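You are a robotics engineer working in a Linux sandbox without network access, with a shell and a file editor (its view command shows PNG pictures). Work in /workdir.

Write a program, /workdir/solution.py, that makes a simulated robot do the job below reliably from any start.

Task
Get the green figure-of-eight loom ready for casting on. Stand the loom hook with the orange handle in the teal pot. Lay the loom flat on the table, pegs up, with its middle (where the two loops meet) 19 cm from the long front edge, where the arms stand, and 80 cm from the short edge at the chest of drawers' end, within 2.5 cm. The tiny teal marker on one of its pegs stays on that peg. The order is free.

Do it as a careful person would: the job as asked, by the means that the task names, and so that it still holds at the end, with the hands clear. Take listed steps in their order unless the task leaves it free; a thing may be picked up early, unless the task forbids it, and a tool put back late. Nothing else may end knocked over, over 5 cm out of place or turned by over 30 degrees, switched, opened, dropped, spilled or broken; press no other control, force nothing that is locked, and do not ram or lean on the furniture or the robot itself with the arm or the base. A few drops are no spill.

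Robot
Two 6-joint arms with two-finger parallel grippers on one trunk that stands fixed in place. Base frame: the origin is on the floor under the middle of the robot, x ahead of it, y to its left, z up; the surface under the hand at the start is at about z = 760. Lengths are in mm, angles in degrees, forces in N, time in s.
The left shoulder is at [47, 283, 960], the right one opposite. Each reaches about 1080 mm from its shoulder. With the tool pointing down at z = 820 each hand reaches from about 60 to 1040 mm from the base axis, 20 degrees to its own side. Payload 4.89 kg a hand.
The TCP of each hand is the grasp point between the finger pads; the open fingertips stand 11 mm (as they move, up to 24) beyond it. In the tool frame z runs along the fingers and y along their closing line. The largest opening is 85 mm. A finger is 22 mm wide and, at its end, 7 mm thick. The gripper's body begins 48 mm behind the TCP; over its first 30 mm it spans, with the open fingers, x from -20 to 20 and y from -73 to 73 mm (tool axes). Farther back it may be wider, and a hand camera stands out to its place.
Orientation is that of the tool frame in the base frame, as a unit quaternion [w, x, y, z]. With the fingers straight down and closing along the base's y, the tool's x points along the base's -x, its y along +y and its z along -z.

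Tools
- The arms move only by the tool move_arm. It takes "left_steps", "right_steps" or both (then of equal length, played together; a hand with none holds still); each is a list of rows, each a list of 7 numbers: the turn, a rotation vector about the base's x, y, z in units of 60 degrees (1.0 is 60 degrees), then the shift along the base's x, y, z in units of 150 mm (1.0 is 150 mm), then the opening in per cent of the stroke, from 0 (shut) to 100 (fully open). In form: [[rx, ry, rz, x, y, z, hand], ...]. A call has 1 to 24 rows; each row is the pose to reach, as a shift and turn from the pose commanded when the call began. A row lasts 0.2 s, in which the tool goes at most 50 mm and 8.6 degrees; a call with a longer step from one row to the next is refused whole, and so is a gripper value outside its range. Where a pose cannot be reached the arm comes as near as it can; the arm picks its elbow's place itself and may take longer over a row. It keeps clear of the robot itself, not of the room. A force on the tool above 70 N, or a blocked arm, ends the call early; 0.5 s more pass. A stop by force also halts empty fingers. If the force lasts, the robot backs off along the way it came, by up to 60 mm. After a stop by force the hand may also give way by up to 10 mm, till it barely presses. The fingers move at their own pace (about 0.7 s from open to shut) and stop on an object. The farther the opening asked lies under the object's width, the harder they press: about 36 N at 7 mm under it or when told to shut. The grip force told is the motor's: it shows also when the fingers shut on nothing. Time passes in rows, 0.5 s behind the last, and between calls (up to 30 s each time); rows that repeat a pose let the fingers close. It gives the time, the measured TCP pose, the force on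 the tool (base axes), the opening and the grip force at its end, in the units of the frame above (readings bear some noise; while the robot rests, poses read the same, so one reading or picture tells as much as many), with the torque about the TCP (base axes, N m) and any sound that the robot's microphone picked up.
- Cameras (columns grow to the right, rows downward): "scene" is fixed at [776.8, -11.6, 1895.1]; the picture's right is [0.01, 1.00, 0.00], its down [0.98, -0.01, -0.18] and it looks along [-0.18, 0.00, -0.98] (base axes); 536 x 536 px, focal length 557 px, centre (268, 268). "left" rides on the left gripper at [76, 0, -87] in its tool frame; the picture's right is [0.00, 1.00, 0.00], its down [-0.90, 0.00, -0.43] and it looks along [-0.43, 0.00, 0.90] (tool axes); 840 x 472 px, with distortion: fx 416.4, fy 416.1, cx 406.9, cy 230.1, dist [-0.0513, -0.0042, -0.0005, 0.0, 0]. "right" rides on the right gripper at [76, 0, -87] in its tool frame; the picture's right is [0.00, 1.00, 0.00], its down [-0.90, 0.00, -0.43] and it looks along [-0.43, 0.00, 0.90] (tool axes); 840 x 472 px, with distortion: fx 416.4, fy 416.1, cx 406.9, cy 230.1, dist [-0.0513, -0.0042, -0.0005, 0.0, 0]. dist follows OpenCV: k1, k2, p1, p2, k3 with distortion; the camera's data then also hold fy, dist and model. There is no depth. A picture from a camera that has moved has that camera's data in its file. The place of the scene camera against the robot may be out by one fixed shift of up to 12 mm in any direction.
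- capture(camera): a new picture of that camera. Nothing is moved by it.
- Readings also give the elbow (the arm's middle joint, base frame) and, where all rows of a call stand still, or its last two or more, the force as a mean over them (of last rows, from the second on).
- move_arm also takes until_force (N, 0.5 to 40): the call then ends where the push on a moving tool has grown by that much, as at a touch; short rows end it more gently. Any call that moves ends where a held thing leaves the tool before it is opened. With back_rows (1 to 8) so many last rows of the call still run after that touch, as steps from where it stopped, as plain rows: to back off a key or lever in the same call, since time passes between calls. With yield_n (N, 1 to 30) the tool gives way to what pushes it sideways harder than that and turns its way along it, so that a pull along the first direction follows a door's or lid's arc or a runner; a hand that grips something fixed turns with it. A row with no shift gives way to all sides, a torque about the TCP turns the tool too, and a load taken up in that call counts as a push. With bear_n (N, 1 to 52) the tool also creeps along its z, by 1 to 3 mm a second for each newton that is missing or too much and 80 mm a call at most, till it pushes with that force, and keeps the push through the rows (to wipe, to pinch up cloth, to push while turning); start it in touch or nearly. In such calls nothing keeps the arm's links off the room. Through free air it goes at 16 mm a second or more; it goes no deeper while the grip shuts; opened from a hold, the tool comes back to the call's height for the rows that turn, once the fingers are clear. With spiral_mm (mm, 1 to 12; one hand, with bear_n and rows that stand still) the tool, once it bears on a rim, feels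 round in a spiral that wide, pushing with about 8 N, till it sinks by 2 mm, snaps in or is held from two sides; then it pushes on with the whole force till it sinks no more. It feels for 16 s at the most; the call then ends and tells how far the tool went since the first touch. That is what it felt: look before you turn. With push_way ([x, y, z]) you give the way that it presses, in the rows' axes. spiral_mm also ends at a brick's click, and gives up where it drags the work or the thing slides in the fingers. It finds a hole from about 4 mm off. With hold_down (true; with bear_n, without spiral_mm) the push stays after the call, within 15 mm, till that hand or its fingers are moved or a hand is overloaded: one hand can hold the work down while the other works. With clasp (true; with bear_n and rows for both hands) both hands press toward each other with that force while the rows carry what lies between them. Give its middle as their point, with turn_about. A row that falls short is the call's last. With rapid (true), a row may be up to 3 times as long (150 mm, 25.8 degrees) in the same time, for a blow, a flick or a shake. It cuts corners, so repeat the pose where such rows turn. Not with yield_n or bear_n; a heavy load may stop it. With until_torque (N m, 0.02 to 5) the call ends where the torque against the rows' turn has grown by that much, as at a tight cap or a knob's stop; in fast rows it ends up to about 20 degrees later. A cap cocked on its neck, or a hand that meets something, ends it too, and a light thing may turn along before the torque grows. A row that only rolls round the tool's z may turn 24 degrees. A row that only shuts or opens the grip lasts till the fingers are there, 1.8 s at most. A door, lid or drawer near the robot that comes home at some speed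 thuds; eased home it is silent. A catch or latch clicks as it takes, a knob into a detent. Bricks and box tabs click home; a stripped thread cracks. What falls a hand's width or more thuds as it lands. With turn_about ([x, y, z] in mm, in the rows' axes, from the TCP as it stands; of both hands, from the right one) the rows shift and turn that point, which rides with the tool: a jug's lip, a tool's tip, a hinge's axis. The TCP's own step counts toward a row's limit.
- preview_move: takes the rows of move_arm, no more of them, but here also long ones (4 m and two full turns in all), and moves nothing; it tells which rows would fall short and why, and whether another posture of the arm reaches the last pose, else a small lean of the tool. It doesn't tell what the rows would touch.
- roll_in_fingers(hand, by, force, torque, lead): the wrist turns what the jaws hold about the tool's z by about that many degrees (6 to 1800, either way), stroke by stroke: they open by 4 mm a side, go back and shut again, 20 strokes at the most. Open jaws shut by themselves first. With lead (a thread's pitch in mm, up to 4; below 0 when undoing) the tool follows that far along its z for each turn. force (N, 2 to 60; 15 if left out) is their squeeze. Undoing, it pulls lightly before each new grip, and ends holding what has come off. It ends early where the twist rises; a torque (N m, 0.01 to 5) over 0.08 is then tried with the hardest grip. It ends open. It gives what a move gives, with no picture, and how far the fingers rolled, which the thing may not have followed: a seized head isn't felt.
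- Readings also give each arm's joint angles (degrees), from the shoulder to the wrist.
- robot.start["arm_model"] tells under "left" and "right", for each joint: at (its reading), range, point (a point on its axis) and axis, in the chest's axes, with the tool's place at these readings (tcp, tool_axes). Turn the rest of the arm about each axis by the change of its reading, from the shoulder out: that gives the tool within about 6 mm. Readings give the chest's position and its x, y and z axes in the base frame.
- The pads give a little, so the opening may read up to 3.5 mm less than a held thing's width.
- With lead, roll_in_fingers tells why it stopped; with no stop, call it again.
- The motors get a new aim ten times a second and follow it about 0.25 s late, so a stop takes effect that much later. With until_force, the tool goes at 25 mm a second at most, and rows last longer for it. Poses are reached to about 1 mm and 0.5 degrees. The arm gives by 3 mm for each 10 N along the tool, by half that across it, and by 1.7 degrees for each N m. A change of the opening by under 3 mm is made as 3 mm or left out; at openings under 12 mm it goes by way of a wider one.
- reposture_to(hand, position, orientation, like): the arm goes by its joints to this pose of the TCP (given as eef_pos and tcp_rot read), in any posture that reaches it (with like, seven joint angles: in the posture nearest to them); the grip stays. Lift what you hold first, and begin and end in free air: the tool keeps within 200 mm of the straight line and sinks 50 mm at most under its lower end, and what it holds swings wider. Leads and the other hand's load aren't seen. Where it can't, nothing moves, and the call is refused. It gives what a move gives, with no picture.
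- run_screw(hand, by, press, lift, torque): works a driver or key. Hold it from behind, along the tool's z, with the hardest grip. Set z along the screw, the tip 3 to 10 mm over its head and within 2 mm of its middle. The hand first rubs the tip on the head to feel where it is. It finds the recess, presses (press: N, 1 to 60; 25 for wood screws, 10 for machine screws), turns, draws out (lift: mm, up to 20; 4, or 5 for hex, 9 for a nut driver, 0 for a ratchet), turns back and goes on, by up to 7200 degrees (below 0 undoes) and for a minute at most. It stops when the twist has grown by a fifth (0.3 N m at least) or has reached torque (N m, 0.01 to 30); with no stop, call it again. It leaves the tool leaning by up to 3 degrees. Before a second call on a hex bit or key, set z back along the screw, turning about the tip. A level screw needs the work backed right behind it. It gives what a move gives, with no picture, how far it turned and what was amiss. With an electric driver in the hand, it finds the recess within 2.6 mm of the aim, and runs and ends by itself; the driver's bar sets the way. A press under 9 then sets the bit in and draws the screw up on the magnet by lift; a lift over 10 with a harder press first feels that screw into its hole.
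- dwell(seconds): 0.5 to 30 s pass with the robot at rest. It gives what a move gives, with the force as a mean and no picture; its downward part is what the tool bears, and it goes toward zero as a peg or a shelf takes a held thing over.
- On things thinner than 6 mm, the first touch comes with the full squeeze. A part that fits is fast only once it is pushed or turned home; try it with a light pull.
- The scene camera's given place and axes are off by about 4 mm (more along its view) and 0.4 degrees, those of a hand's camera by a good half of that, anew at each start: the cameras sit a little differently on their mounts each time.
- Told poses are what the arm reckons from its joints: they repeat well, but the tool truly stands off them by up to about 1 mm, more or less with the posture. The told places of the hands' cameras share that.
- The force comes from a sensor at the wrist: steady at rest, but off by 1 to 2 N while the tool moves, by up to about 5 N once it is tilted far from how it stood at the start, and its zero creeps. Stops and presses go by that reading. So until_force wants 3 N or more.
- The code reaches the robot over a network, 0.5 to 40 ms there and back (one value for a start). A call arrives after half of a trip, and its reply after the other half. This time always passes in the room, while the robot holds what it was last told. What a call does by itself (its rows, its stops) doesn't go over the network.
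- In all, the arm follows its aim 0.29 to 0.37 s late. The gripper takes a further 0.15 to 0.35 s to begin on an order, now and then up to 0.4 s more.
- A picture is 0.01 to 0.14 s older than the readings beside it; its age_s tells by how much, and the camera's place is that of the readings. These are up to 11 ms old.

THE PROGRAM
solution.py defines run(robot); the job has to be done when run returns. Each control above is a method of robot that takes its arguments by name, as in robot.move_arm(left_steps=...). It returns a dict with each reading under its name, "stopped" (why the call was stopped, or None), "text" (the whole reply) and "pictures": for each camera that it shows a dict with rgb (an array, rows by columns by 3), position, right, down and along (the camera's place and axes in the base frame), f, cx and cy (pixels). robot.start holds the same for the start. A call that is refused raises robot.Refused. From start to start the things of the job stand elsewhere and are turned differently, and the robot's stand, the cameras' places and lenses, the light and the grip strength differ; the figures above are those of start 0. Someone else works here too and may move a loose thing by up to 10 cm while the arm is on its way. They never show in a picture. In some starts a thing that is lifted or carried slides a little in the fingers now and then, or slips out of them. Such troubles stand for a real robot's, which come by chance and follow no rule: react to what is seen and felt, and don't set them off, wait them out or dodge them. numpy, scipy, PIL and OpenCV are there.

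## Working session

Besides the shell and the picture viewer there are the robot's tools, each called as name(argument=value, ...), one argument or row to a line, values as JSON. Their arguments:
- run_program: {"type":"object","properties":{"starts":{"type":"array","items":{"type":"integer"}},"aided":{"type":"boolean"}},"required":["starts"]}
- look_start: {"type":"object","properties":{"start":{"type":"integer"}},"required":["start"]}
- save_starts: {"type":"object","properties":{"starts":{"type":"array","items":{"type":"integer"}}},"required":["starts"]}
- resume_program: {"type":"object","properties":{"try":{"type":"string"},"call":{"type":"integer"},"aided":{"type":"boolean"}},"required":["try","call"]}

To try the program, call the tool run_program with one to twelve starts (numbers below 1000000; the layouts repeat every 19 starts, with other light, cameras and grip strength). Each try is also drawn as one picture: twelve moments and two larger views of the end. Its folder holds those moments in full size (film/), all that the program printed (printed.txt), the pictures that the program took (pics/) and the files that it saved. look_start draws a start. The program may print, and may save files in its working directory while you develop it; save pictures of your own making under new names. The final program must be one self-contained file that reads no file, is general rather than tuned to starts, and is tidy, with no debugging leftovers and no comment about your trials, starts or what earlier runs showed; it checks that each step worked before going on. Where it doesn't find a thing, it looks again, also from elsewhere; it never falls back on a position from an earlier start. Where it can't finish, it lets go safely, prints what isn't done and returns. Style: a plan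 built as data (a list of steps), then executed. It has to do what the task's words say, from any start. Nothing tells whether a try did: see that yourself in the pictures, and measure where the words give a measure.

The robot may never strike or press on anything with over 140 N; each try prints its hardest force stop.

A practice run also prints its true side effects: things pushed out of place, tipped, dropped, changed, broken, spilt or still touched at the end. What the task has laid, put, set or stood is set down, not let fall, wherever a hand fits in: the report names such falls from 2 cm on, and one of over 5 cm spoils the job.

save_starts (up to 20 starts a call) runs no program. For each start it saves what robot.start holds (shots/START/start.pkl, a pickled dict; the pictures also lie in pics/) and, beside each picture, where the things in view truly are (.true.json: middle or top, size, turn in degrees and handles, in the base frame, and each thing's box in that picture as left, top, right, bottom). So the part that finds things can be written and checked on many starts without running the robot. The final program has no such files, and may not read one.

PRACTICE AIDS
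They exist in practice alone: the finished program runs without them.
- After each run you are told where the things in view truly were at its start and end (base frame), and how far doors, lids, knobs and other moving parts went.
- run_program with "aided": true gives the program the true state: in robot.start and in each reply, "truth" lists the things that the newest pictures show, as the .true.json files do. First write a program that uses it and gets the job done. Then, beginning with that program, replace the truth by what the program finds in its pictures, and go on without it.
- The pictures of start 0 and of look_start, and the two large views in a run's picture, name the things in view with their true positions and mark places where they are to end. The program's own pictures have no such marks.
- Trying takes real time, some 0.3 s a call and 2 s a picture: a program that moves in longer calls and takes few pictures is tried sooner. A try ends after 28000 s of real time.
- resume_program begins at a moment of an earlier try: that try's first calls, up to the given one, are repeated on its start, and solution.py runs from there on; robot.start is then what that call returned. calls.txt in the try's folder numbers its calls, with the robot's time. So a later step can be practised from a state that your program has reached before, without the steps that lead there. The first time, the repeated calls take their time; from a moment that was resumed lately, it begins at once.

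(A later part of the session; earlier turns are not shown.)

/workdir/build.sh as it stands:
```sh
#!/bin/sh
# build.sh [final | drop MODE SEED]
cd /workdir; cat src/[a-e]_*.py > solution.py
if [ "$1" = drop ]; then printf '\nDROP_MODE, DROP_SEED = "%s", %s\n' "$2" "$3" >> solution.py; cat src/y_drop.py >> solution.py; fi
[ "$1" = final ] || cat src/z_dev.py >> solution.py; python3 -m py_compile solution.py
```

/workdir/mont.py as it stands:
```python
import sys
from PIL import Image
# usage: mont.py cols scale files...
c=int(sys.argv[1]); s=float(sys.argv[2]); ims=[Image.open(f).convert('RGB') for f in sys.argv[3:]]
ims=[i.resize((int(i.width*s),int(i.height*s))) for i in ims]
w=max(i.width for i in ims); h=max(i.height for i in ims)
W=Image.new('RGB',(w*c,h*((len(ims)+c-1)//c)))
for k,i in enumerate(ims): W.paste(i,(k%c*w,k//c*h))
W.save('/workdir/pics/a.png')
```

run_program(
  starts=[61,65,58,66],
)

```text
start 61: the program ran to its end; ended at 229 s after 137 calls; force stops 0; side effects: none; picture: runs/014_start61/film.png
truly, at the start (base frame, mm): loom hook middle [830.0, 136.0, 766.0], turned -90.0 degrees; hook pot middle [502.0, -321.0, 808.0], turned 156.0 degrees; serpentine knitting loom middle [742.0, 99.0, 777.0], turned -90.0 degrees; craft table front top [440.0, 100.0, 760.0], turned -90.0 degrees; yarn needle middle [658.0, 505.0, 762.0], turned 6.0 degrees; ring stitch marker middle [595.0, -235.0, 761.0], turned -90.0 degrees; reset key middle [635.0, 561.0, 777.0], slid to -0.0 (shut 0.0, open 1.0); ring stitch marker middle [640.0, -222.0, 761.0], turned -60.0 degrees; oval stitch marker middle [604.0, -183.0, 761.0], turned -93.0 degrees; ring stitch marker middle [685.0, -228.0, 761.0], turned -30.0 degrees; count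 key middle [650.0, 578.0, 777.0], slid to -0.0 (shut 0.0, open 1.0); row counter middle [660.0, 570.0, 768.0], turned -97.0 degrees; knitted swatch middle [693.0, -363.0, 765.0], its own corners [[590.0, -268.0, 765.0], [592.0, -455.0, 765.0], [790.0, -453.0, 765.0], [787.0, -266.0, 765.0]], 100% lying open; coil stitch marker middle [688.0, 15.0, 772.0], turned -90.0 degrees
truly, at the end (base frame, mm): loom hook middle [505.0, -340.0, 830.0], turned -82.0 degrees; hook pot middle [503.0, -320.0, 808.0], turned 155.0 degrees; serpentine knitting loom middle [502.0, 101.0, 777.0], turned -107.0 degrees; craft table front top [440.0, 100.0, 760.0], turned -90.0 degrees; yarn scale tare button middle [614.0, -640.0, 779.0], slid to -0.0 (shut 0.0, open 2.0)
truly, parts that move: reset key slides from 0 (shut) to 1 (open) mm: -0 at the start, -0 to -0 on the way, -0 at the end; count key slides from 0 (shut) to 1 (open) mm: -0 at the start, -0 to -0 on the way, -0 at the end; yarn scale tare button slides from 0 (shut) to 2 (open) mm: -0 at the start, -0 to -0 on the way, -0 at the end; spot key slides from 0 (shut) to 1 (open) mm: -0 at the start, -0 to -0 on the way, -0 at the end; lamp key slides from 0 (shut) to 1 (open) mm: -0 at the start, -0 to -0 on the way, -0 at the end
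lay the loom in its place: a move was stopped: stopped in row 8 (left hand): the held thing left the tool; the commanded pose is now the measured one
stand the hook in the pot: a move was stopped: stopped in row 20 (left hand): the held thing left the tool; the commanded pose is now the measured one
stand the hook in the pot: a move was stopped: stopped in row 4 (left hand): the held thing left the tool; the commanded pose is now the measured one
Done.

start 65: the program ran to its end; ended at 349 s after 227 calls; force stops 0; side effects: none; picture: runs/014_start65/film.png
truly, at the start (base frame, mm): loom hook middle [830.0, 136.0, 766.0], turned -90.0 degrees; hook pot middle [396.0, -354.0, 808.0], turned 119.0 degrees; serpentine knitting loom middle [742.0, 99.0, 777.0], turned -90.0 degrees; craft table front top [440.0, 100.0, 760.0], turned -90.0 degrees; ring stitch marker middle [595.0, -235.0, 761.0], turned -90.0 degrees; ring stitch marker middle [640.0, -222.0, 761.0], turned -60.0 degrees; coil stitch marker middle [605.0, -184.0, 761.0], turned -90.0 degrees; oval stitch marker middle [604.0, -183.0, 761.0], turned -93.0 degrees; ring stitch marker middle [685.0, -228.0, 761.0], turned -30.0 degrees; knitted swatch middle [693.0, -363.0, 765.0], its own corners [[590.0, -268.0, 765.0], [592.0, -455.0, 765.0], [790.0, -453.0, 765.0], [787.0, -266.0, 765.0]], 100% lying open
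truly, at the end (base frame, mm): loom hook middle [400.0, -374.0, 830.0], turned -86.0 degrees; hook pot middle [396.0, -354.0, 808.0], turned 119.0 degrees; serpentine knitting loom middle [504.0, 107.0, 777.0], turned -108.0 degrees; craft table front top [440.0, 100.0, 760.0], turned -90.0 degrees; yarn scale tare button middle [614.0, -640.0, 779.0], slid to -0.0 (shut 0.0, open 2.0)
truly, parts that move: yarn scale tare button slides from 0 (shut) to 2 (open) mm: -0 at the start, -0 to -0 on the way, -0 at the end; spot key slides from 0 (shut) to 1 (open) mm: -0 at the start, -0 to -0 on the way, -0 at the end; lamp key slides from 0 (shut) to 1 (open) mm: -0 at the start, -0 to -0 on the way, -0 at the end; reset key slides from 0 (shut) to 1 (open) mm: -0 at the start, -0 to -0 on the way, -0 at the end; count key slides from 0 (shut) to 1 (open) mm: -0 at the start, -0 to -0 on the way, -0 at the end
lay the loom in its place: a move was stopped: stopped in row 1 (right hand): the held thing left the tool; the commanded pose is now the measured one
stand the hook in the pot: a move was stopped: stopped in row 4 (left hand): the held thing left the tool; the commanded pose is now the measured one
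stand the hook in the pot: the hook is not in the hand
stand the hook in the pot: a move was stopped: stopped in row 4 (left hand): the held thing left the tool; the commanded pose is now the measured one
test drop at [553.4 237.3 835.7 -66.3  25.9]
stand the hook in the pot: test drop
stand the hook in the pot: a move was stopped: stopped in row 7 (left hand): the held thing left the tool; the commanded pose is now the measured one
Done.

start 58: the program ran to its end; ended at 156 s after 96 calls; force stops 0; side effects: none; picture: runs/014_start58/film.png
truly, at the start (base frame, mm): loom hook middle [880.0, 186.0, 766.0], turned -90.0 degrees; hook pot middle [431.0, -356.0, 808.0], turned -84.0 degrees; serpentine knitting loom middle [792.0, 149.0, 777.0], turned -90.0 degrees; craft table front top [490.0, 150.0, 760.0], turned -90.0 degrees; ring stitch marker middle [645.0, -185.0, 761.0], turned -90.0 degrees; oval stitch marker middle [654.0, -133.0, 761.0], turned -93.0 degrees; ring stitch marker middle [690.0, -172.0, 761.0], turned -60.0 degrees; ring stitch marker middle [735.0, -178.0, 761.0], turned -30.0 degrees; knitted swatch middle [743.0, -313.0, 765.0], its own corners [[640.0, -218.0, 765.0], [642.0, -405.0, 765.0], [840.0, -403.0, 765.0], [837.0, -216.0, 765.0]], 100% lying open
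truly, at the end (base frame, mm): loom hook middle [448.0, -363.0, 826.0], turned -38.0 degrees; hook pot middle [437.0, -358.0, 808.0], turned -88.0 degrees; serpentine knitting loom middle [550.0, 148.0, 777.0], turned -107.0 degrees; craft table front top [490.0, 150.0, 760.0], turned -90.0 degrees
truly, parts that move: yarn scale tare button slides from 0 (shut) to 2 (open) mm: -0 at the start, -0 to -0 on the way, -0 at the end; spot key slides from 0 (shut) to 1 (open) mm: -0 at the start, -0 to -0 on the way, -0 at the end; lamp key slides from 0 (shut) to 1 (open) mm: -0 at the start, -0 to -0 on the way, -0 at the end; reset key slides from 0 (shut) to 1 (open) mm: -0 at the start, -0 to -0 on the way, -0 at the end; count key slides from 0 (shut) to 1 (open) mm: -0 at the start, -0 to -0 on the way, -0 at the end
stand the hook in the pot: a move was stopped: stopped in row 21 (left hand): the held thing left the tool; the commanded pose is now the measured one
Done.

start 66: the program ran to its end; ended at 575 s after 435 calls; force stops 0; side effects: none; picture: runs/014_start66/film.png
truly, at the start (base frame, mm): loom hook middle [880.0, 186.0, 766.0], turned -90.0 degrees; hook pot middle [548.0, -415.0, 808.0], turned 114.0 degrees; serpentine knitting loom middle [792.0, 149.0, 777.0], turned -90.0 degrees; craft table front top [490.0, 150.0, 760.0], turned -90.0 degrees; coil stitch marker middle [738.0, 65.0, 772.0], turned -90.0 degrees; ring stitch marker middle [645.0, -185.0, 761.0], turned -90.0 degrees; yarn needle middle [708.0, 555.0, 762.0], turned 6.0 degrees; coil stitch marker middle [655.0, -134.0, 761.0], turned -90.0 degrees; oval stitch marker middle [654.0, -133.0, 761.0], turned -93.0 degrees; ring stitch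 marker middle [690.0, -172.0, 761.0], turned -60.0 degrees; reset key middle [685.0, 611.0, 777.0], slid to -0.0 (shut 0.0, open 1.0); ring stitch marker middle [735.0, -178.0, 761.0], turned -30.0 degrees
truly, at the end (base frame, mm): loom hook middle [562.0, -423.0, 830.0], turned -38.0 degrees; hook pot middle [548.0, -415.0, 808.0], turned 114.0 degrees; serpentine knitting loom middle [551.0, 157.0, 777.0], turned -107.0 degrees; craft table front top [490.0, 150.0, 760.0], turned -90.0 degrees
truly, parts that move: reset key slides from 0 (shut) to 1 (open) mm: -0 at the start, -0 to -0 on the way, -0 at the end; yarn scale tare button slides from 0 (shut) to 2 (open) mm: -0 at the start, -0 to -0 on the way, -0 at the end; count key slides from 0 (shut) to 1 (open) mm: -0 at the start, -0 to -0 on the way, -0 at the end; spot key slides from 0 (shut) to 1 (open) mm: -0 at the start, -0 to -0 on the way, -0 at the end; lamp key slides from 0 (shut) to 1 (open) mm: -0 at the start, -0 to -0 on the way, -0 at the end
test drop at [628.4 -40.7 835.4 -13.   25.8]
stand the hook in the pot: test drop
stand the hook in the pot: the hook is not in the hand
stand the hook in the pot: a finger came down on something beside the hook
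stand the hook in the pot: a finger came down on something beside the hook
stand the hook in the pot: a finger came down on something beside the hook
stand the hook in the pot: a finger came down on something beside the hook
stand the hook in the pot: a finger came down on something beside the hook
stand the hook in the pot: a finger came down on something beside the hook
Done.
```

```bash
cd /workdir && grep -v "^   ->" runs/014_start58/log.txt | sed -n '/== find_hook/,$p' | cut -c1-230 | tail -75
```

```text
   #42 t60.2 l[862.5 169.  900.2] w38.1 F[2.3 1.1 0.1]   
   #43 t65.3 l[860.5 168.6 792.4] w38.1 F[ 2.1  1.2 -0.3] 5.0  
   #44 t68.8 l[861.2 168.4 785.6] w38.1 F[2.5 0.4 0.5] 4.0 stopped in row 15 (left hand): the force on the tool changed by as much as was asked; the commanded pose now lies on the row's lin 
   #45 t69.7 l[861.  168.4 787.6] w38.1 F[ 2.4  0.4 -0.4]   
   #46 t71.4 l[861.  168.5 787.7] w12.4 F[ 2.7  0.7 -1. ]   
   #47 t72.9 l[861.3 168.4 809.4] w12.4 F[ 3.1  0.5 -0.6]   
== _drop_carry t 72.9
   #49 t77.5 l[638.1  44.  848.2] w0.0 F[ 2.6  1.  -1.5]  stopped in row 21 (left hand): the held thing left the tool; the commanded pose is now the measured one 
   !! Setback('a move was stopped: stopped in row 21 (left hand): the held thing left the tool; the commanded pose is now the measured one')
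   #50 t79.2 l[638.4  43.7 848.7] w26.0 F[ 1.9  0.4 -0.8]   
   #51 t80.3 l[638.   43.8 898.2] w26.0 F[ 2.1  0.6 -0.2]   
   #52 t82.2 l[638.1  43.8 898.2] w85.2 F[ 1.9  0.9 -0.5]   
== hook_in_pot t 82.2
   #54 t85.0 r[ 400.5 -357.9 1044.7] w84.9 F[-0.5 -0.9 -0.3]   
   #55 capture {'camera': 'right'}
   pot [ 430. -358.]
== find_hook t 85.0
   #57 t87.1 l[630.5  84.3 995.2] w85.2 F[0.8 0.  0.7]   
   #58 capture {'camera': 'left'}
   shaft [689.1  32.9 765.5] 0.222
   shaft [589.4  20.7 765.5] 0.018
== hover_over_hook t 87.1
   #59 t89.9 r[ 430.3 -660.  1169.9] w84.9 F[-0.7  0.  -0.3]   
    grip_for_pot ('left', array([680.1,  31.8, 787.2,   7. ,  26. ]), np.float64(-34.56524849774338), 'room', np.float64(15.7))
   #62 t91.7 l[646.6  93.4 883.8] w85.2 F[ 0.4  0.1 -0.1] r[ 429.5 -660.3 1170.4] w84.9 F[-0.4 -0.2 -0.7]   
   #63 capture {'camera': 'left'}
   #64 t92.8 l[653.8  28.9 884.4] w85.2 F[ 1.   0.4 -0.4]   
   #65 capture {'camera': 'left'}
   shaft [690.6  37.5 765.5] 0.273
   shaft [585.4  28.1 765.5] 0.01
   shaft [691.8  30.6 765.5] 0.266
   shaft [587.   16.2 765.5] 0.004
   tri [586.6  26.9 799.1]
   tri [681.3  35.9 786.4]
    grip_for_pot ('left', array([674.5,  35.2, 809.1,   5.4,  26. ]), np.float64(-34.56524849774338), 'room', np.float64(16.4))
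== make_hook_handy t 92.8
== grip_hook t 92.8
   #68 t94.2 l[674.8  35.1 920.3] w85.2 F[ 0.3  0.6 -0.7]   
   #69 t96.2 l[674.8  35.1 920.5] w38.1 F[ 0.4  0.  -0.6]   
   #70 t101.3 l[674.6  35.  814.8] w38.1 F[ 0.5 -0.8 -0.3] 5.0  
   #71 t106.2 l[674.5  35.2 798.4] w38.1 F[ 0.3 -0.3  0.1] 4.0  
   #72 t107.7 l[674.5  35.3 798.3] w12.7 F[0.2 0.  0.6]   
   #73 t109.2 l[674.5  35.3 821.1] w12.7 F[ 0.8 -0.2 -0.4]   
== _drop_carry t 109.2
    way_round_loom None
   #74 t114.3 l[ 479.6 -268.9  971. ] w11.2 F[-2.3  1.   1.4]   
   #75 t116.0 l[ 426.7 -356.3  973.3] w11.2 F[-2.7  0.   1. ]   
== seat_hook t 116.0
   #77 t119.5 r[ 405.7 -503.3 1071.6] w84.9 F[-0.7 -0.5 -0.4]   
   #78 capture {'camera': 'right'}
   pot [ 433. -357.]
   held (array([81. ,  0. , 41.3]), np.float64(20.9))
   #79 t120.7 l[ 438.8 -361.4  973.4] w11.2 F[-3.4  0.6  0.7]   
   #80 capture {'camera': 'right'}
   pot [ 433. -357.]
   held (array([80.4,  0. , 41.3]), np.float64(21.1))
   #81 t121.8 l[ 440.4 -361.5  972.4] w11.2 F[-2.6  0.5  0.7]   
   #82 t126.9 l[ 438.8 -361.2  867.9] w11.2 F[-2.3  0.6  1.4] 4.0  
   #83 t131.0 l[ 438.6 -361.4  855.1] w11.2 F[-3.1  0.9  2.1] 3.0 stopped in row 18 (left hand): the force on the tool changed by as much as was asked; the commanded pose now lies on the row's lin 
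   #84 capture {'camera': 'right'}
   pot [ 434. -355.]
== release_hook t 131.0
   #85 t132.7 l[ 438.6 -361.3  855. ] w26.0 F[-3.2  1.3  1.2]   
   #86 t135.4 l[ 395.3 -331.5  910.4] w26.0 F[-2.4 -0.4  0.4]   
   #87 t137.4 l[ 395.6 -330.8 1001. ] w85.2 F[-2.9 -0.1 -0.1]   
   #88 t142.6 l[ 425.   535.9 1148.5] w85.2 F[ 0.7  0.  -0.4]   
   #89 t144.1 l[ 430.2  659.9 1169.6] w85.2 F[ 0.4  0.1 -0.5]   
== hook_in_pot t 144.1
   #91 t147.6 r[ 403.1 -357.4 1044.7] w84.9 F[-0.4 -0.4 -0.7]   
   #92 capture {'camera': 'right'}
   pot [ 436. -360.]
== loom_in_place t 147.6
   #94 t151.6 l[ 512.1  146.6 1075.5] w85.2 F[ 0.8  0.2 -0.3]   
   #95 capture {'camera': 'left'}
   #96 t155.6 l[ 430.2  660.1 1170.3] w85.2 F[ 0.9 -0.3 -0.2] r[ 430.4 -659.7 1170.2] w84.9 F[-0.5  0.2 -0.7]   
```

View /workdir/runs/014_start58/film.png

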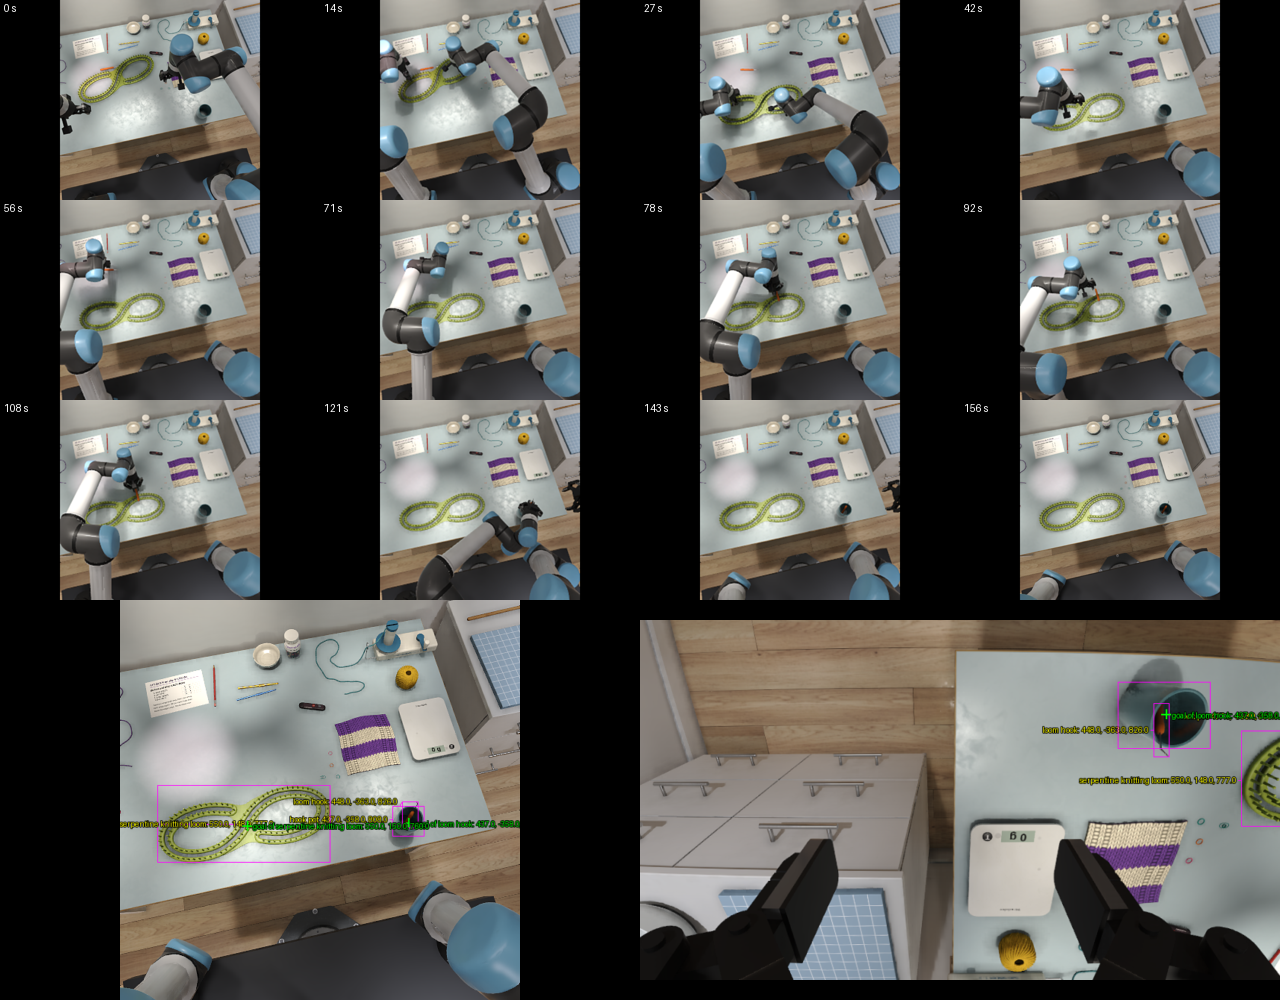

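```bash
cd /workdir && grep -n "any_grip\|grip_for_pot (\|!!\|DROP\|tri " runs/014_start66/log.txt | cut -c1-170 | head -70; ./build.sh drop far 3 && echo built
```

```text
61:    grip_for_pot ('left', array([ 851.1,  170.8,  787.2, -106.3,   26. ]), np.float64(-79.62175713334409), 'room', np.float64(188.7))
70:   tri [874.5 256.1 768.1]
71:   tri [847.7 164.6 767.5]
72:    grip_for_pot ('left', array([ 849.4,  170.3,  787.2, -106.3,   26. ]), np.float64(-79.62175713334409), 'room', np.float64(187.2))
87:DROP at [628.4 -40.7 835.4 -13.   25.8]
89:   !! Setback('test drop')
107:    any_grip ('left', array([ 555.8,  -16.3,  786.6, -195.8,   12. ]), None, 'room', np.float64(25.5))
117:   tri [537.7 -10.1 778.8]
118:   tri [629.1 -35.7 799.6]
120:    grip_for_pot ('left', array([622.1, -33.8, 819.5, -15.7,  26. ]), np.float64(-29.59615241611632), 'room', np.float64(285.1))
130:   tri [540.9 -11.1 779.7]
131:   tri [630.4 -35.7 800.5]
133:    grip_for_pot ('left', array([624.4, -34. , 820.7, -15.4,  26. ]), np.float64(-29.59615241611632), 'room', np.float64(285.7))
143:   !! Setback('the hook is not in the hand')
161:    any_grip ('right', array([559.9,   9.6, 786.6, 147.4,  12. ]), None, 'room', np.float64(19.6))
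171:   tri [542.   15.1 761. ]
172:   tri [620.3 -39.1 779. ]
174:    any_grip ('right', array([553.2,   7.3, 783.5, 145.3,  12. ]), None, 'room', np.float64(25.9))
188:    grip_for_pot ('right', array([729.9,  61. , 787.2, -34.7,  26. ]), np.float64(-29.119498939033786), 'room', np.float64(53.8))
202:    grip_for_pot ('left', array([737.2,  59.4, 787.2, -32.8,  26. ]), np.float64(-29.62175713334409), 'room', np.float64(61.1))
211:   tri [660.4 109.8 765.5]
212:   tri [738.   56.9 783.8]
213:    grip_for_pot ('left', array([732.6,  60.6, 804.1, -34.2,  26. ]), np.float64(-29.62175713334409), 'room', np.float64(56.5))
219:   !! Setback('a finger came down on something beside the hook')
235:    grip_for_pot ('left', array([736.7,  60.1, 787.2, -32.3,  26. ]), np.float64(-29.62175713334409), 'room', np.float64(60.8))
244:   tri [659.6 109.5 765.5]
245:   tri [737.8  57.2 783.7]
247:    any_grip ('left', array([709.8,  76. , 799.4, -33.8,  12. ]), None, 'room', np.float64(44.3))
253:   !! Setback('a finger came down on something beside the hook')
269:    grip_for_pot ('left', array([736.7,  60.2, 787.2, -32.2,  26. ]), np.float64(-29.59615241611632), 'room', np.float64(60.8))
278:   tri [659.4 109.5 765.8]
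279:   tri [737.4  57.3 784.1]
281:    any_grip ('left', array([687.3,  90.8, 792.3, 146.2,  12. ]), None, 'room', np.float64(25.5))
291:   tri [657.7 111.2 767. ]
292:   tri [736.2  58.  784.9]
294:    any_grip ('left', array([685.8,  92.1, 793.4, 145.9,  12. ]), None, 'room', np.float64(25.9))
304:    grip_for_pot ('left', array([784.6, 106.6, 787.2, -34.1,  26. ]), np.float64(-29.59615241611632), 'room', np.float64(116.9))
318:    grip_for_pot ('left', array([790.8, 105.9, 787.2, -30.8,  26. ]), np.float64(-29.59615241611632), 'room', np.float64(122.8))
327:   tri [712.2 153.5 764.9]
328:   tri [792.  103.2 783.6]
329:    grip_for_pot ('left', array([786.3, 106.8, 803.8, -32.2,  26. ]), np.float64(-29.59615241611632), 'room', np.float64(118.6))
335:   !! Setback('a finger came down on something beside the hook')
351:    grip_for_pot ('left', array([790. , 106.5, 787.2, -30.7,  26. ]), np.float64(-29.59615241611632), 'room', np.float64(122.2))
360:   tri [711.4 153.7 764.8]
361:   tri [791.1 103.7 784. ]
363:    any_grip ('left', array([762.5, 121.6, 799.4, -32.1,  12. ]), None, 'room', np.float64(107.4))
369:   !! Setback('a finger came down on something beside the hook')
385:    grip_for_pot ('left', array([790.4, 106.9, 787.2, -30.2,  26. ]), np.float64(-29.59615241611632), 'room', np.float64(122.7))
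394:   tri [711.2 153.4 765.9]
395:   tri [790.9 104.5 784.8]
397:    any_grip ('left', array([739.7, 136. , 792.6, 148.5,  12. ]), None, 'room', np.float64(90.3))
407:   tri [709.1 155.  766.6]
408:   tri [790.  104.9 785. ]
410:    any_grip ('left', array([738.2, 137. , 793.2, 148.2,  12. ]), None, 'room', np.float64(90.7))
422:    grip_for_pot ('left', array([815.6, 171.3, 786.9, -31.8,  16. ]), np.float64(-29.59615241611632), 'room', np.float64(162.6))
438:    grip_for_pot ('left', array([821. , 171.9, 786.9, -28.2,  16. ]), np.float64(-29.59615241611632), 'room', np.float64(168.9))
447:   tri [744.2 213.3 766.3]
448:   tri [825.5 167.1 784.6]
451:    grip_for_pot ('left', array([816. , 172.5, 804.6, -29.6,  16. ]), np.float64(-29.59615241611632), 'room', np.float64(163.4))
457:   !! Setback('a finger came down on something beside the hook')
475:    grip_for_pot ('left', array([820.6, 171.6, 786.9, -28.2,  16. ]), np.float64(-29.611166279982754), 'room', np.float64(168.7))
484:   tri [743.8 213.1 767. ]
485:   tri [825.  167.  785.6]
487:    any_grip ('left', array([796. , 183.5, 801.2, -29.6,  12. ]), None, 'room', np.float64(143.7))
499:    grip_for_pot ('left', array([804. , 103.1, 786.9, -29.6,  16. ]), np.float64(-29.611166279982754), 'room', np.float64(137.3))
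515:    grip_for_pot ('left', array([808.2, 103.2, 786.9, -27.8,  16. ]), np.float64(-29.611166279982754), 'room', np.float64(141.7))
524:   tri [731.2 144.  766.4]
525:   tri [813.4  98.6 783.5]
528:    grip_for_pot ('left', array([803.7, 103.9, 803.6, -28.9,  16. ]), np.float64(-29.611166279982754), 'room', np.float64(137.3))
534:   !! Setback('a finger came down on something beside the hook')
built
```

```bash
cd /workdir && sed -n '200,222p;316,336p' runs/014_start66/log.txt | grep -v "^   ->" | cut -c1-200; ls runs/014_start66/pics | tr '\n' ' '
```

```text
   shaft [660.5 109.  765.5] 0.007
   #124 t177.2 r[ 430.  -659.9 1169.9] w84.8 F[0.4 0.8 0.8]   
    grip_for_pot ('left', array([737.2,  59.4, 787.2, -32.8,  26. ]), np.float64(-29.62175713334409), 'room', np.float64(61.1))
   #127 t179.7 l[681.   18.9 883. ] w85.1 F[ 0.2 -0.1  0.5] r[ 430.1 -660.  1169.9] w84.8 F[0.4 1.2 1. ]   
   #128 capture {'camera': 'left'}
   #129 t180.9 l[715.2  73.3 884.1] w85.1 F[-0.2 -0.2  0.2]   
   #130 capture {'camera': 'left'}
   shaft [745.1  52.2 765.5] 0.247
   shaft [660.4 109.8 765.5] 0.015
   shaft [748.4  57.3 765.5] 0.195
   shaft [660.5 109.7 765.5] 0.005
   tri [660.4 109.8 765.5]
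   tri [738.   56.9 783.8]
    grip_for_pot ('left', array([732.6,  60.6, 804.1, -34.2,  26. ]), np.float64(-29.62175713334409), 'room', np.float64(56.5))
== grip_hook t 180.9
   #133 t182.4 l[732.5  60.5 915.4] w85.1 F[-0.2 -0.1  0.6]   
   #134 t184.1 l[732.2  60.4 916.1] w37.6 F[-0.3  0.   0.8]   
   #135 t189.1 l[732.6  61.4 818.4] w37.6 F[-0.8 -0.1  1.8] 5.0 stopped in row 22 (left hand): the force on the tool changed by as much as was asked; the commanded pose now lies on the row's lin 
   !! Setback('a finger came down on something beside the hook')
   #136 t190.2 l[732.6  60.6 899.3] w37.6 F[-0.1 -0.1  0.4]   
   #137 t192.1 l[732.7  60.5 899.3] w85.1 F[-0.3 -0.1  0.6]   
== hook_in_pot t 192.1
   shaft [712.3 152.7 765.5] 0.008
   #196 t268.4 r[ 429.8 -660.  1169.6] w84.8 F[0.5 0.  0.4]   
    grip_for_pot ('left', array([790.8, 105.9, 787.2, -30.8,  26. ]), np.float64(-29.59615241611632), 'room', np.float64(122.8))
   #199 t270.9 l[735.4  63.6 883.6] w85.1 F[ 0.1 -0.3  0.5] r[ 430.1 -660.  1170.6] w84.8 F[0.4 1.  0.9]   
   #200 capture {'camera': 'left'}
   #201 t272.1 l[768.6 119.7 884.1] w85.1 F[ 0.3 -0.7  0.4]   
   #202 capture {'camera': 'left'}
   shaft [799.5  98.4 765.5] 0.183
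   shaft [712.4 153.4 765.5] 0.011
   shaft [801.8 104.1 765.5] 0.284
   shaft [712.  153.4 765.5] 0.009
   tri [712.2 153.5 764.9]
   tri [792.  103.2 783.6]
    grip_for_pot ('left', array([786.3, 106.8, 803.8, -32.2,  26. ]), np.float64(-29.59615241611632), 'room', np.float64(118.6))
== grip_hook t 272.1
   #205 t273.6 l[784.5 107.4 913.9] w85.1 F[0.  0.  0.8]   
   #206 t275.5 l[784.5 107.6 913.8] w37.6 F[ 0.1 -0.1  0.9]   
   #207 t280.5 l[786.  107.  815.7] w38.0 F[0.1 0.  1.4] 5.0 stopped in row 21 (left hand): the force on the tool changed by as much as was asked; the commanded pose now lies on the row's lin 
   !! Setback('a finger came down on something beside the hook')
   #208 t281.7 l[784.4 107.5 899.6] w37.6 F[ 0.2 -0.3  0.5]   
000_left.json 000_left.png 000_right.json 000_right.png 000_scene.json 000_scene.png 002_left.json 002_left.png 003_right.json 003_right.png 007_left.json 007_left.png 009_left.json 009_left.png 010_right.json 010_right.png 014_left.json 014_left.png 015_right.json 015_right.png 031_left.json 031_left.png 034_right.json 034_right.png 038_left.json 038_left.png 044_left.json 044_left.png 046_left.json 046_left.png 067_right.json 067_right.png 070_left.json 070_left.png 077_left.json 077_left.png 079_left.json 079_left.png 086_left.json 086_left.png 088_left.json 088_left.png 105_right.json 105_right.png 109_right.json 109_right.png 115_right.json 115_right.png 117_right.json 117_right.png 145_left.json 145_left.png 150_left.json 150_left.png 152_left.json 152_left.png 164_right.json 164_right.png 167_left.json 167_left.png 172_left.json 172_left.png 174_left.json 174_left.png 184_right.json 184_right.png 188_left.json 188_left.png 193_left.json 193_left.png 195_left.json 195_left.png 200_left.json 200_left.png 202_left.json 202_left.png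 224_left.json 224_left.png 229_left.json 229_left.png 231_left.json 231_left.png 242_right.json 242_right.png 245_left.json 245_left.png 251_left.json 251_left.png 253_left.json 253_left.png 263_right.json 263_right.png 266_left.json 266_left.png 271_left.json 271_left.png 273_left.json 273_left.png 277_left.json 277_left.png 280_left.json 280_left.png 303_left.json 303_left.png 310_left.json 310_left.png 312_left.json 312_left.png 325_right.json 325_right.png 328_left.json 328_left.png 336_left.json 336_left.png 338_left.json 338_left.png 361_left.json 361_left.png 368_left.json 368_left.png 370_left.json 370_left.png 383_right.json 383_right.png 386_left.json 386_left.png 393_left.json 393_left.png 395_left.json 395_left.png 415_left.json 415_left.png 420_left.json 420_left.png 422_left.json 422_left.png 439_right.json 439_right.png 442_right.json 442_right.png 446_right.json 446_right.png 454_right.json 454_right.png 458_left.json 458_left.png 460_left.json 460_left.png 461_right.json 461_right.png 464_left.json 464_left.png 465_right.json 465_right.png 477_left.json 477_left.png 
```

```bash
cd /workdir && P=runs/014_start66/pics; python3 mont.py 2 0.85 $P/200_left.png $P/202_left.png $P/263_right.png $P/273_left.png; ls runs/014_start66/film
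```

```text
00_0s.png
01_27s.png
02_55s.png
03_84s.png
04_119s.png
05_151s.png
06_195s.png
07_247s.png
08_309s.png
09_383s.png
10_482s.png
11_575s.png
```

View /workdir/pics/a.png

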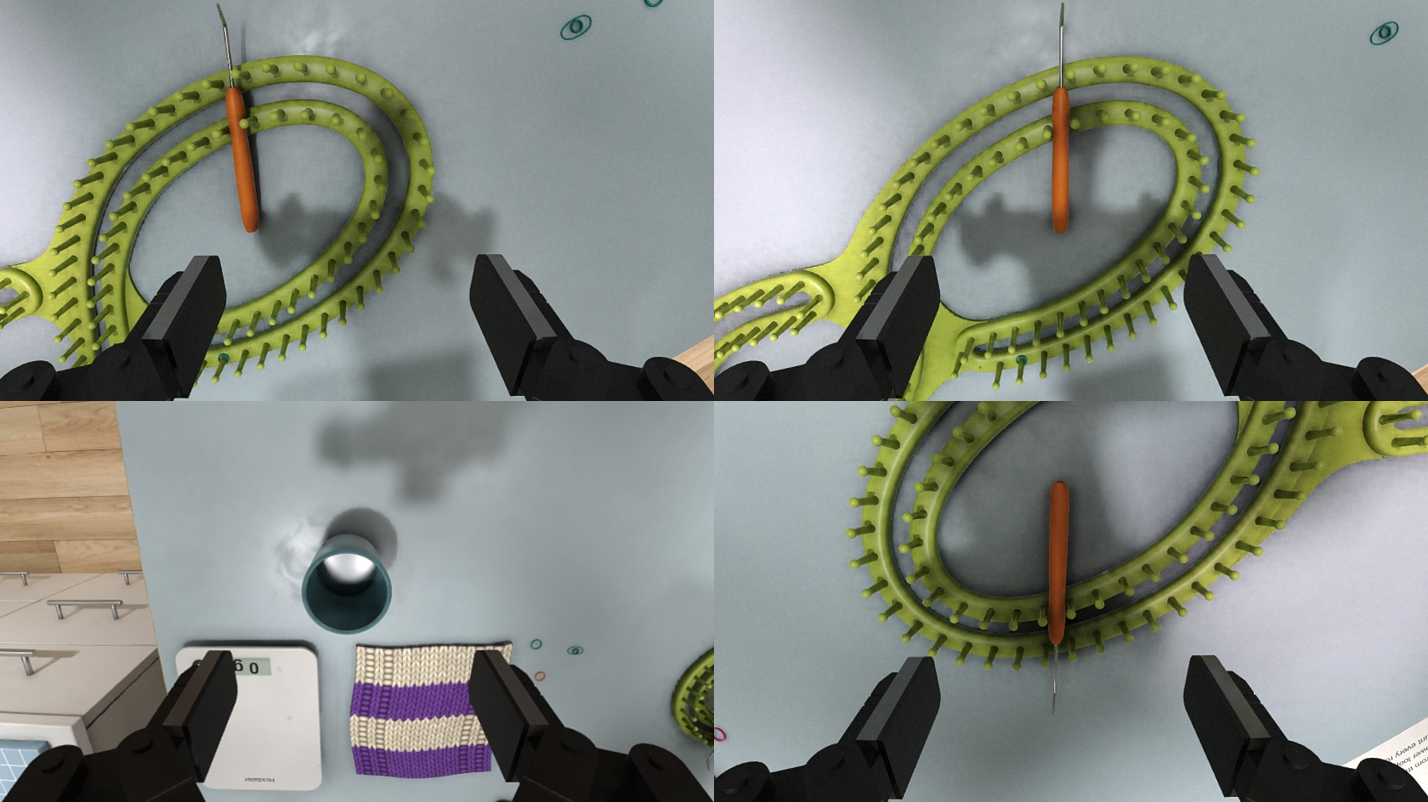

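```bash
cd /workdir && for d in runs/008_* runs/011_* runs/012_* runs/013_* runs/014_*; do echo "$d $(grep -h 'way_round_loom' $d/log.txt | sed 's/ *way_round_loom//' | tr '\n' ';')"; done
```

```text
runs/008_start28 
runs/008_start29 
runs/008_start30 
runs/008_start31 
runs/008_start32 
runs/008_start33 
runs/008_start34 
runs/008_start35 
runs/008_start36 
runs/008_start37 
runs/011_start40  [ 598.  -133.5]; None;
runs/011_start41  [ 528.  -222.5]; [ 502.5 -222.5];
runs/011_start44  [684.5 -66.5]; [684.5 -66.5];
runs/011_start45  [637.5  23. ]; [637.5  48. ];
runs/011_start48  [ 496.5 -298. ]; None; None; None; None; None; None; None;
runs/011_start50  [ 622.  -100.5]; None;
runs/011_start52  [ 605.  -252.5]; [ 704.5 -504.9];
runs/011_start54  [677.5 -86.5]; None;
runs/012_start48  [ 496.5 -298. ]; None;
runs/013_start57  None;
runs/013_start60  None;
runs/013_start61 
runs/013_start62  [ 707.5 -156.5]; [ 657.5 -181.5]; [ 632.5 -181.5];
runs/013_start63  None; [653.5  60. ];
runs/013_start65 
runs/014_start58  None;
runs/014_start61  None;
runs/014_start65  None;
runs/014_start66  [ 663.  -247.5];
```

run_program(
  starts=[70,71,73,75,78],
)

```text
start 70: the program ran to its end; ended at 219 s after 141 calls; force stops 0; side effects: marker was pushed out of place; picture: runs/015_start70/film.png
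truly, at the start (base frame, mm): loom hook middle [830.0, 136.0, 766.0], turned -90.0 degrees; hook pot middle [362.0, -343.0, 808.0], turned 171.0 degrees; serpentine knitting loom middle [742.0, 99.0, 777.0], turned -90.0 degrees; craft table front top [440.0, 100.0, 760.0], turned -90.0 degrees; coil stitch marker middle [605.0, -184.0, 761.0], turned -90.0 degrees; oval stitch marker middle [604.0, -183.0, 761.0], turned -93.0 degrees; ring stitch marker middle [595.0, -235.0, 761.0], turned -90.0 degrees; ring stitch marker middle [640.0, -222.0, 761.0], turned -60.0 degrees; ring stitch marker middle [685.0, -228.0, 761.0], turned -30.0 degrees
truly, at the end (base frame, mm): loom hook middle [360.0, -363.0, 830.0], turned -86.0 degrees; hook pot middle [362.0, -343.0, 808.0], turned 171.0 degrees; serpentine knitting loom middle [500.0, 101.0, 777.0], turned -108.0 degrees; craft table front top [440.0, 100.0, 760.0], turned -90.0 degrees; yarn scale tare button middle [614.0, -640.0, 779.0], slid to -0.0 (shut 0.0, open 2.0)
truly, parts that move: yarn scale tare button slides from 0 (shut) to 2 (open) mm: -0 at the start, -0 to -0 on the way, -0 at the end; spot key slides from 0 (shut) to 1 (open) mm: -0 at the start, -0 to -0 on the way, -0 at the end; lamp key slides from 0 (shut) to 1 (open) mm: -0 at the start, -0 to -0 on the way, -0 at the end; reset key slides from 0 (shut) to 1 (open) mm: -0 at the start, -0 to -0 on the way, -0 at the end; count key slides from 0 (shut) to 1 (open) mm: -0 at the start, -0 to -0 on the way, -0 at the end
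lay the loom in its place: the loom was not seen under the hands
lay the loom in its place: the loom is not in both hands
stand the hook in the pot: a move was stopped: stopped in row 5 (left hand): the held thing left the tool; the commanded pose is now the measured one
stand the hook in the pot: a move was stopped: stopped in row 4 (left hand): the held thing left the tool; the commanded pose is now the measured one
Done.

start 71: the program ran to its end; ended at 226 s after 139 calls; force stops 0; side effects: none; picture: runs/015_start71/film.png
truly, at the start (base frame, mm): loom hook middle [880.0, 186.0, 766.0], turned -90.0 degrees; hook pot middle [515.0, -442.0, 808.0], turned -179.0 degrees; serpentine knitting loom middle [792.0, 149.0, 777.0], turned -90.0 degrees; craft table front top [490.0, 150.0, 760.0], turned -90.0 degrees; ring stitch marker middle [645.0, -185.0, 761.0], turned -90.0 degrees; oval stitch marker middle [654.0, -133.0, 761.0], turned -93.0 degrees; ring stitch marker middle [690.0, -172.0, 761.0], turned -60.0 degrees; ring stitch marker middle [735.0, -178.0, 761.0], turned -30.0 degrees; knitted swatch middle [743.0, -313.0, 765.0], its own corners [[640.0, -218.0, 765.0], [642.0, -405.0, 765.0], [840.0, -403.0, 765.0], [837.0, -216.0, 765.0]], 100% lying open
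truly, at the end (base frame, mm): loom hook middle [515.0, -461.0, 829.0], turned -81.0 degrees; hook pot middle [515.0, -442.0, 808.0], turned -179.0 degrees; serpentine knitting loom middle [550.0, 155.0, 777.0], turned -108.0 degrees; craft table front top [490.0, 150.0, 760.0], turned -90.0 degrees
truly, parts that move: yarn scale tare button slides from 0 (shut) to 2 (open) mm: -0 at the start, -0 to -0 on the way, -0 at the end; spot key slides from 0 (shut) to 1 (open) mm: -0 at the start, -0 to -0 on the way, -0 at the end; lamp key slides from 0 (shut) to 1 (open) mm: -0 at the start, -0 to -0 on the way, -0 at the end; reset key slides from 0 (shut) to 1 (open) mm: -0 at the start, -0 to -0 on the way, -0 at the end; count key slides from 0 (shut) to 1 (open) mm: -0 at the start, -0 to -0 on the way, -0 at the end
lay the loom in its place: a move was stopped: stopped in row 7 (right hand): the held thing left the tool; the commanded pose is now the measured one
lay the loom in its place: a move was stopped: stopped in row 11 (left hand): the held thing left the tool; the commanded pose is now the measured one
stand the hook in the pot: a move was stopped: stopped in row 5 (left hand): the held thing left the tool; the commanded pose is now the measured one
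Done.

start 73: the program ran to its end; ended at 219 s after 675 calls; force stops 0; side effects: none; picture: runs/015_start73/film.png
truly, at the start (base frame, mm): loom hook middle [880.0, 186.0, 766.0], turned -90.0 degrees; hook pot middle [488.0, -228.0, 808.0], turned 5.0 degrees; serpentine knitting loom middle [792.0, 149.0, 777.0], turned -90.0 degrees; craft table front top [490.0, 150.0, 760.0], turned -90.0 degrees; ring stitch marker middle [645.0, -185.0, 761.0], turned -90.0 degrees; coil stitch marker middle [655.0, -134.0, 761.0], turned -90.0 degrees; oval stitch marker middle [654.0, -133.0, 761.0], turned -93.0 degrees; ring stitch marker middle [690.0, -172.0, 761.0], turned -60.0 degrees; ring stitch marker middle [735.0, -178.0, 761.0], turned -30.0 degrees; knitted swatch middle [743.0, -313.0, 765.0], its own corners [[640.0, -218.0, 765.0], [642.0, -405.0, 765.0], [840.0, -403.0, 765.0], [837.0, -216.0, 765.0]], 100% lying open
truly, at the end (base frame, mm): loom hook middle [966.0, 255.0, 765.0], turned -114.0 degrees; hook pot middle [488.0, -228.0, 808.0], turned 5.0 degrees; serpentine knitting loom middle [551.0, 148.0, 777.0], turned -108.0 degrees; craft table front top [490.0, 150.0, 760.0], turned -90.0 degrees; pencil middle [1085.0, 180.0, 764.0], turned -6.0 degrees; pattern sheet middle [1085.0, 320.0, 760.0], its own corners [[1004.0, 419.0, 760.0], [1019.0, 210.0, 760.0], [1166.0, 220.0, 760.0], [1152.0, 430.0, 760.0]], 100% lying open; crochet hook middle [1016.0, 34.0, 763.0], turned -85.0 degrees; crochet hook middle [1051.0, 22.0, 764.0], turned -94.0 degrees; ring stitch marker middle [645.0, -185.0, 761.0], turned -90.0 degrees; coil stitch marker middle [655.0, -134.0, 761.0], turned -90.0 degrees; oval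 stitch marker middle [654.0, -133.0, 761.0], turned -93.0 degrees; ring stitch marker middle [690.0, -172.0, 761.0], turned -60.0 degrees; notions dish middle [1155.0, -30.0, 777.0], turned -90.0 degrees; ring stitch marker middle [735.0, -178.0, 761.0], turned -30.0 degrees; knitted swatch middle [743.0, -313.0, 765.0], its own corners [[640.0, -218.0, 765.0], [642.0, -405.0, 765.0], [840.0, -403.0, 765.0], [837.0, -216.0, 765.0]], 100% lying open; coil stitch marker middle [474.0, 84.0, 772.0], turned -108.0 degrees
truly, parts that move: yarn scale tare button slides from 0 (shut) to 2 (open) mm: -0 at the start, -0 to -0 on the way, -0 at the end; spot key slides from 0 (shut) to 1 (open) mm: -0 at the start, -0 to -0 on the way, -0 at the end; lamp key slides from 0 (shut) to 1 (open) mm: -0 at the start, -0 to -0 on the way, -0 at the end; reset key slides from 0 (shut) to 1 (open) mm: -0 at the start, -0 to -0 on the way, -0 at the end; count key slides from 0 (shut) to 1 (open) mm: -0 at the start, -0 to -0 on the way, -0 at the end
test drop at [ 958.2  244.1  796.3 -113.5   15.3]
stand the hook in the pot: test drop
stand the hook in the pot: the hook is out of reach
stand the hook in the pot: the hook is out of reach
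stand the hook in the pot: the hook is out of reach
stand the hook in the pot: the hook is out of reach
stand the hook in the pot: the hook is out of reach
stand the hook in the pot: the hook is out of reach
stand the hook in the pot: the hook is out of reach
stand the hook in the pot: the hook is out of reach
stand the hook in the pot: the hook is out of reach
take the hands clear: an arm fell short of its pose
take the hands clear: an arm fell short of its pose
take the hands clear: an arm fell short of its pose
take the hands clear: an arm fell short of its pose
take the hands clear: an arm fell short of its pose
take the hands clear: an arm fell short of its pose
take the hands clear: an arm fell short of its pose
take the hands clear: an arm fell short of its pose
take the hands clear: an arm fell short of its pose
take the hands clear: an arm fell short of its pose
Not done: stand the hook in the pot; see that the loom is still in its place; take the hands clear

start 75: the program ran to its end; ended at 162 s after 99 calls; force stops 0; side effects: none; picture: runs/015_start75/film.png
truly, at the start (base frame, mm): loom hook middle [780.0, 236.0, 766.0], turned -90.0 degrees; hook pot middle [363.0, -379.0, 808.0], turned 135.0 degrees; serpentine knitting loom middle [692.0, 200.0, 777.0], turned -90.0 degrees; craft table front top [390.0, 200.0, 760.0], turned -90.0 degrees; coil stitch marker middle [555.0, -83.0, 761.0], turned -90.0 degrees; ring stitch marker middle [545.0, -135.0, 761.0], turned -90.0 degrees; oval stitch marker middle [554.0, -83.0, 761.0], turned -93.0 degrees; ring stitch marker middle [590.0, -122.0, 761.0], turned -60.0 degrees; ring stitch marker middle [635.0, -128.0, 761.0], turned -30.0 degrees; knitted swatch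 middle [644.0, -263.0, 765.0], its own corners [[540.0, -168.0, 765.0], [542.0, -355.0, 765.0], [740.0, -353.0, 765.0], [737.0, -166.0, 765.0]], 100% lying open; spot key middle [815.0, -129.0, 773.0], slid to -0.0 (shut 0.0, open 1.0); lamp key middle [823.0, -108.0, 773.0], slid to -0.0 (shut 0.0, open 1.0); lamp remote middle [823.0, -103.0, 766.0], turned -110.0 degrees
truly, at the end (base frame, mm): loom hook middle [366.0, -399.0, 830.0], turned -89.0 degrees; hook pot middle [363.0, -379.0, 808.0], turned 135.0 degrees; serpentine knitting loom middle [452.0, 201.0, 777.0], turned -108.0 degrees; craft table front top [390.0, 200.0, 760.0], turned -90.0 degrees; reset key middle [585.0, 662.0, 777.0], slid to -0.0 (shut 0.0, open 1.0); count key middle [600.0, 678.0, 777.0], slid to -0.0 (shut 0.0, open 1.0); yarn scale tare button middle [564.0, -540.0, 779.0], slid to -0.0 (shut 0.0, open 2.0); row counter middle [610.0, 670.0, 768.0], turned -97.0 degrees; yarn needle middle [608.0, 605.0, 762.0], turned 6.0 degrees
truly, parts that move: spot key slides from 0 (shut) to 1 (open) mm: -0 at the start, -0 to -0 on the way, -0 at the end; lamp key slides from 0 (shut) to 1 (open) mm: -0 at the start, -0 to -0 on the way, -0 at the end; yarn scale tare button slides from 0 (shut) to 2 (open) mm: -0 at the start, -0 to -0 on the way, -0 at the end; count key slides from 0 (shut) to 1 (open) mm: -0 at the start, -0 to -0 on the way, -0 at the end; reset key slides from 0 (shut) to 1 (open) mm: -0 at the start, -0 to -0 on the way, -0 at the end
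test drop at [883.8 222.1 795.3 -77.8  15.1]
stand the hook in the pot: test drop
Done.

start 78: the program ran to its end; ended at 172 s after 104 calls; force stops 0; side effects: none; picture: runs/015_start78/film.png
truly, at the start (base frame, mm): loom hook middle [830.0, 186.0, 766.0], turned -90.0 degrees; hook pot middle [383.0, -248.0, 808.0], turned -90.0 degrees; serpentine knitting loom middle [742.0, 149.0, 777.0], turned -90.0 degrees; craft table front top [440.0, 150.0, 760.0], turned -90.0 degrees; coil stitch marker middle [605.0, -134.0, 761.0], turned -90.0 degrees; oval stitch marker middle [604.0, -133.0, 761.0], turned -93.0 degrees; ring stitch marker middle [595.0, -185.0, 761.0], turned -90.0 degrees; ring stitch marker middle [640.0, -172.0, 761.0], turned -60.0 degrees; ring stitch marker middle [685.0, -178.0, 761.0], turned -30.0 degrees; knitted swatch middle [693.0, -313.0, 765.0], its own corners [[590.0, -218.0, 765.0], [592.0, -405.0, 765.0], [790.0, -403.0, 765.0], [787.0, -216.0, 765.0]], 100% lying open; spot key middle [865.0, -179.0, 773.0], slid to -0.0 (shut 0.0, open 1.0)
truly, at the end (base frame, mm): loom hook middle [390.0, -268.0, 830.0], turned -85.0 degrees; hook pot middle [383.0, -248.0, 808.0], turned -90.0 degrees; serpentine knitting loom middle [499.0, 146.0, 777.0], turned -108.0 degrees; craft table front top [440.0, 150.0, 760.0], turned -90.0 degrees; yarn scale tare button middle [614.0, -590.0, 779.0], slid to -0.0 (shut 0.0, open 2.0); reset key middle [635.0, 611.0, 777.0], slid to -0.0 (shut 0.0, open 1.0)
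truly, parts that move: spot key slides from 0 (shut) to 1 (open) mm: -0 at the start, -0 to -0 on the way, -0 at the end; yarn scale tare button slides from 0 (shut) to 2 (open) mm: -0 at the start, -0 to -0 on the way, -0 at the end; lamp key slides from 0 (shut) to 1 (open) mm: -0 at the start, -0 to -0 on the way, -0 at the end; reset key slides from 0 (shut) to 1 (open) mm: -0 at the start, -0 to -0 on the way, -0 at the end; count key slides from 0 (shut) to 1 (open) mm: -0 at the start, -0 to -0 on the way, -0 at the end
test drop at [ 913.   240.2  795.6 -113.3   15.3]
stand the hook in the pot: test drop
Done.
```

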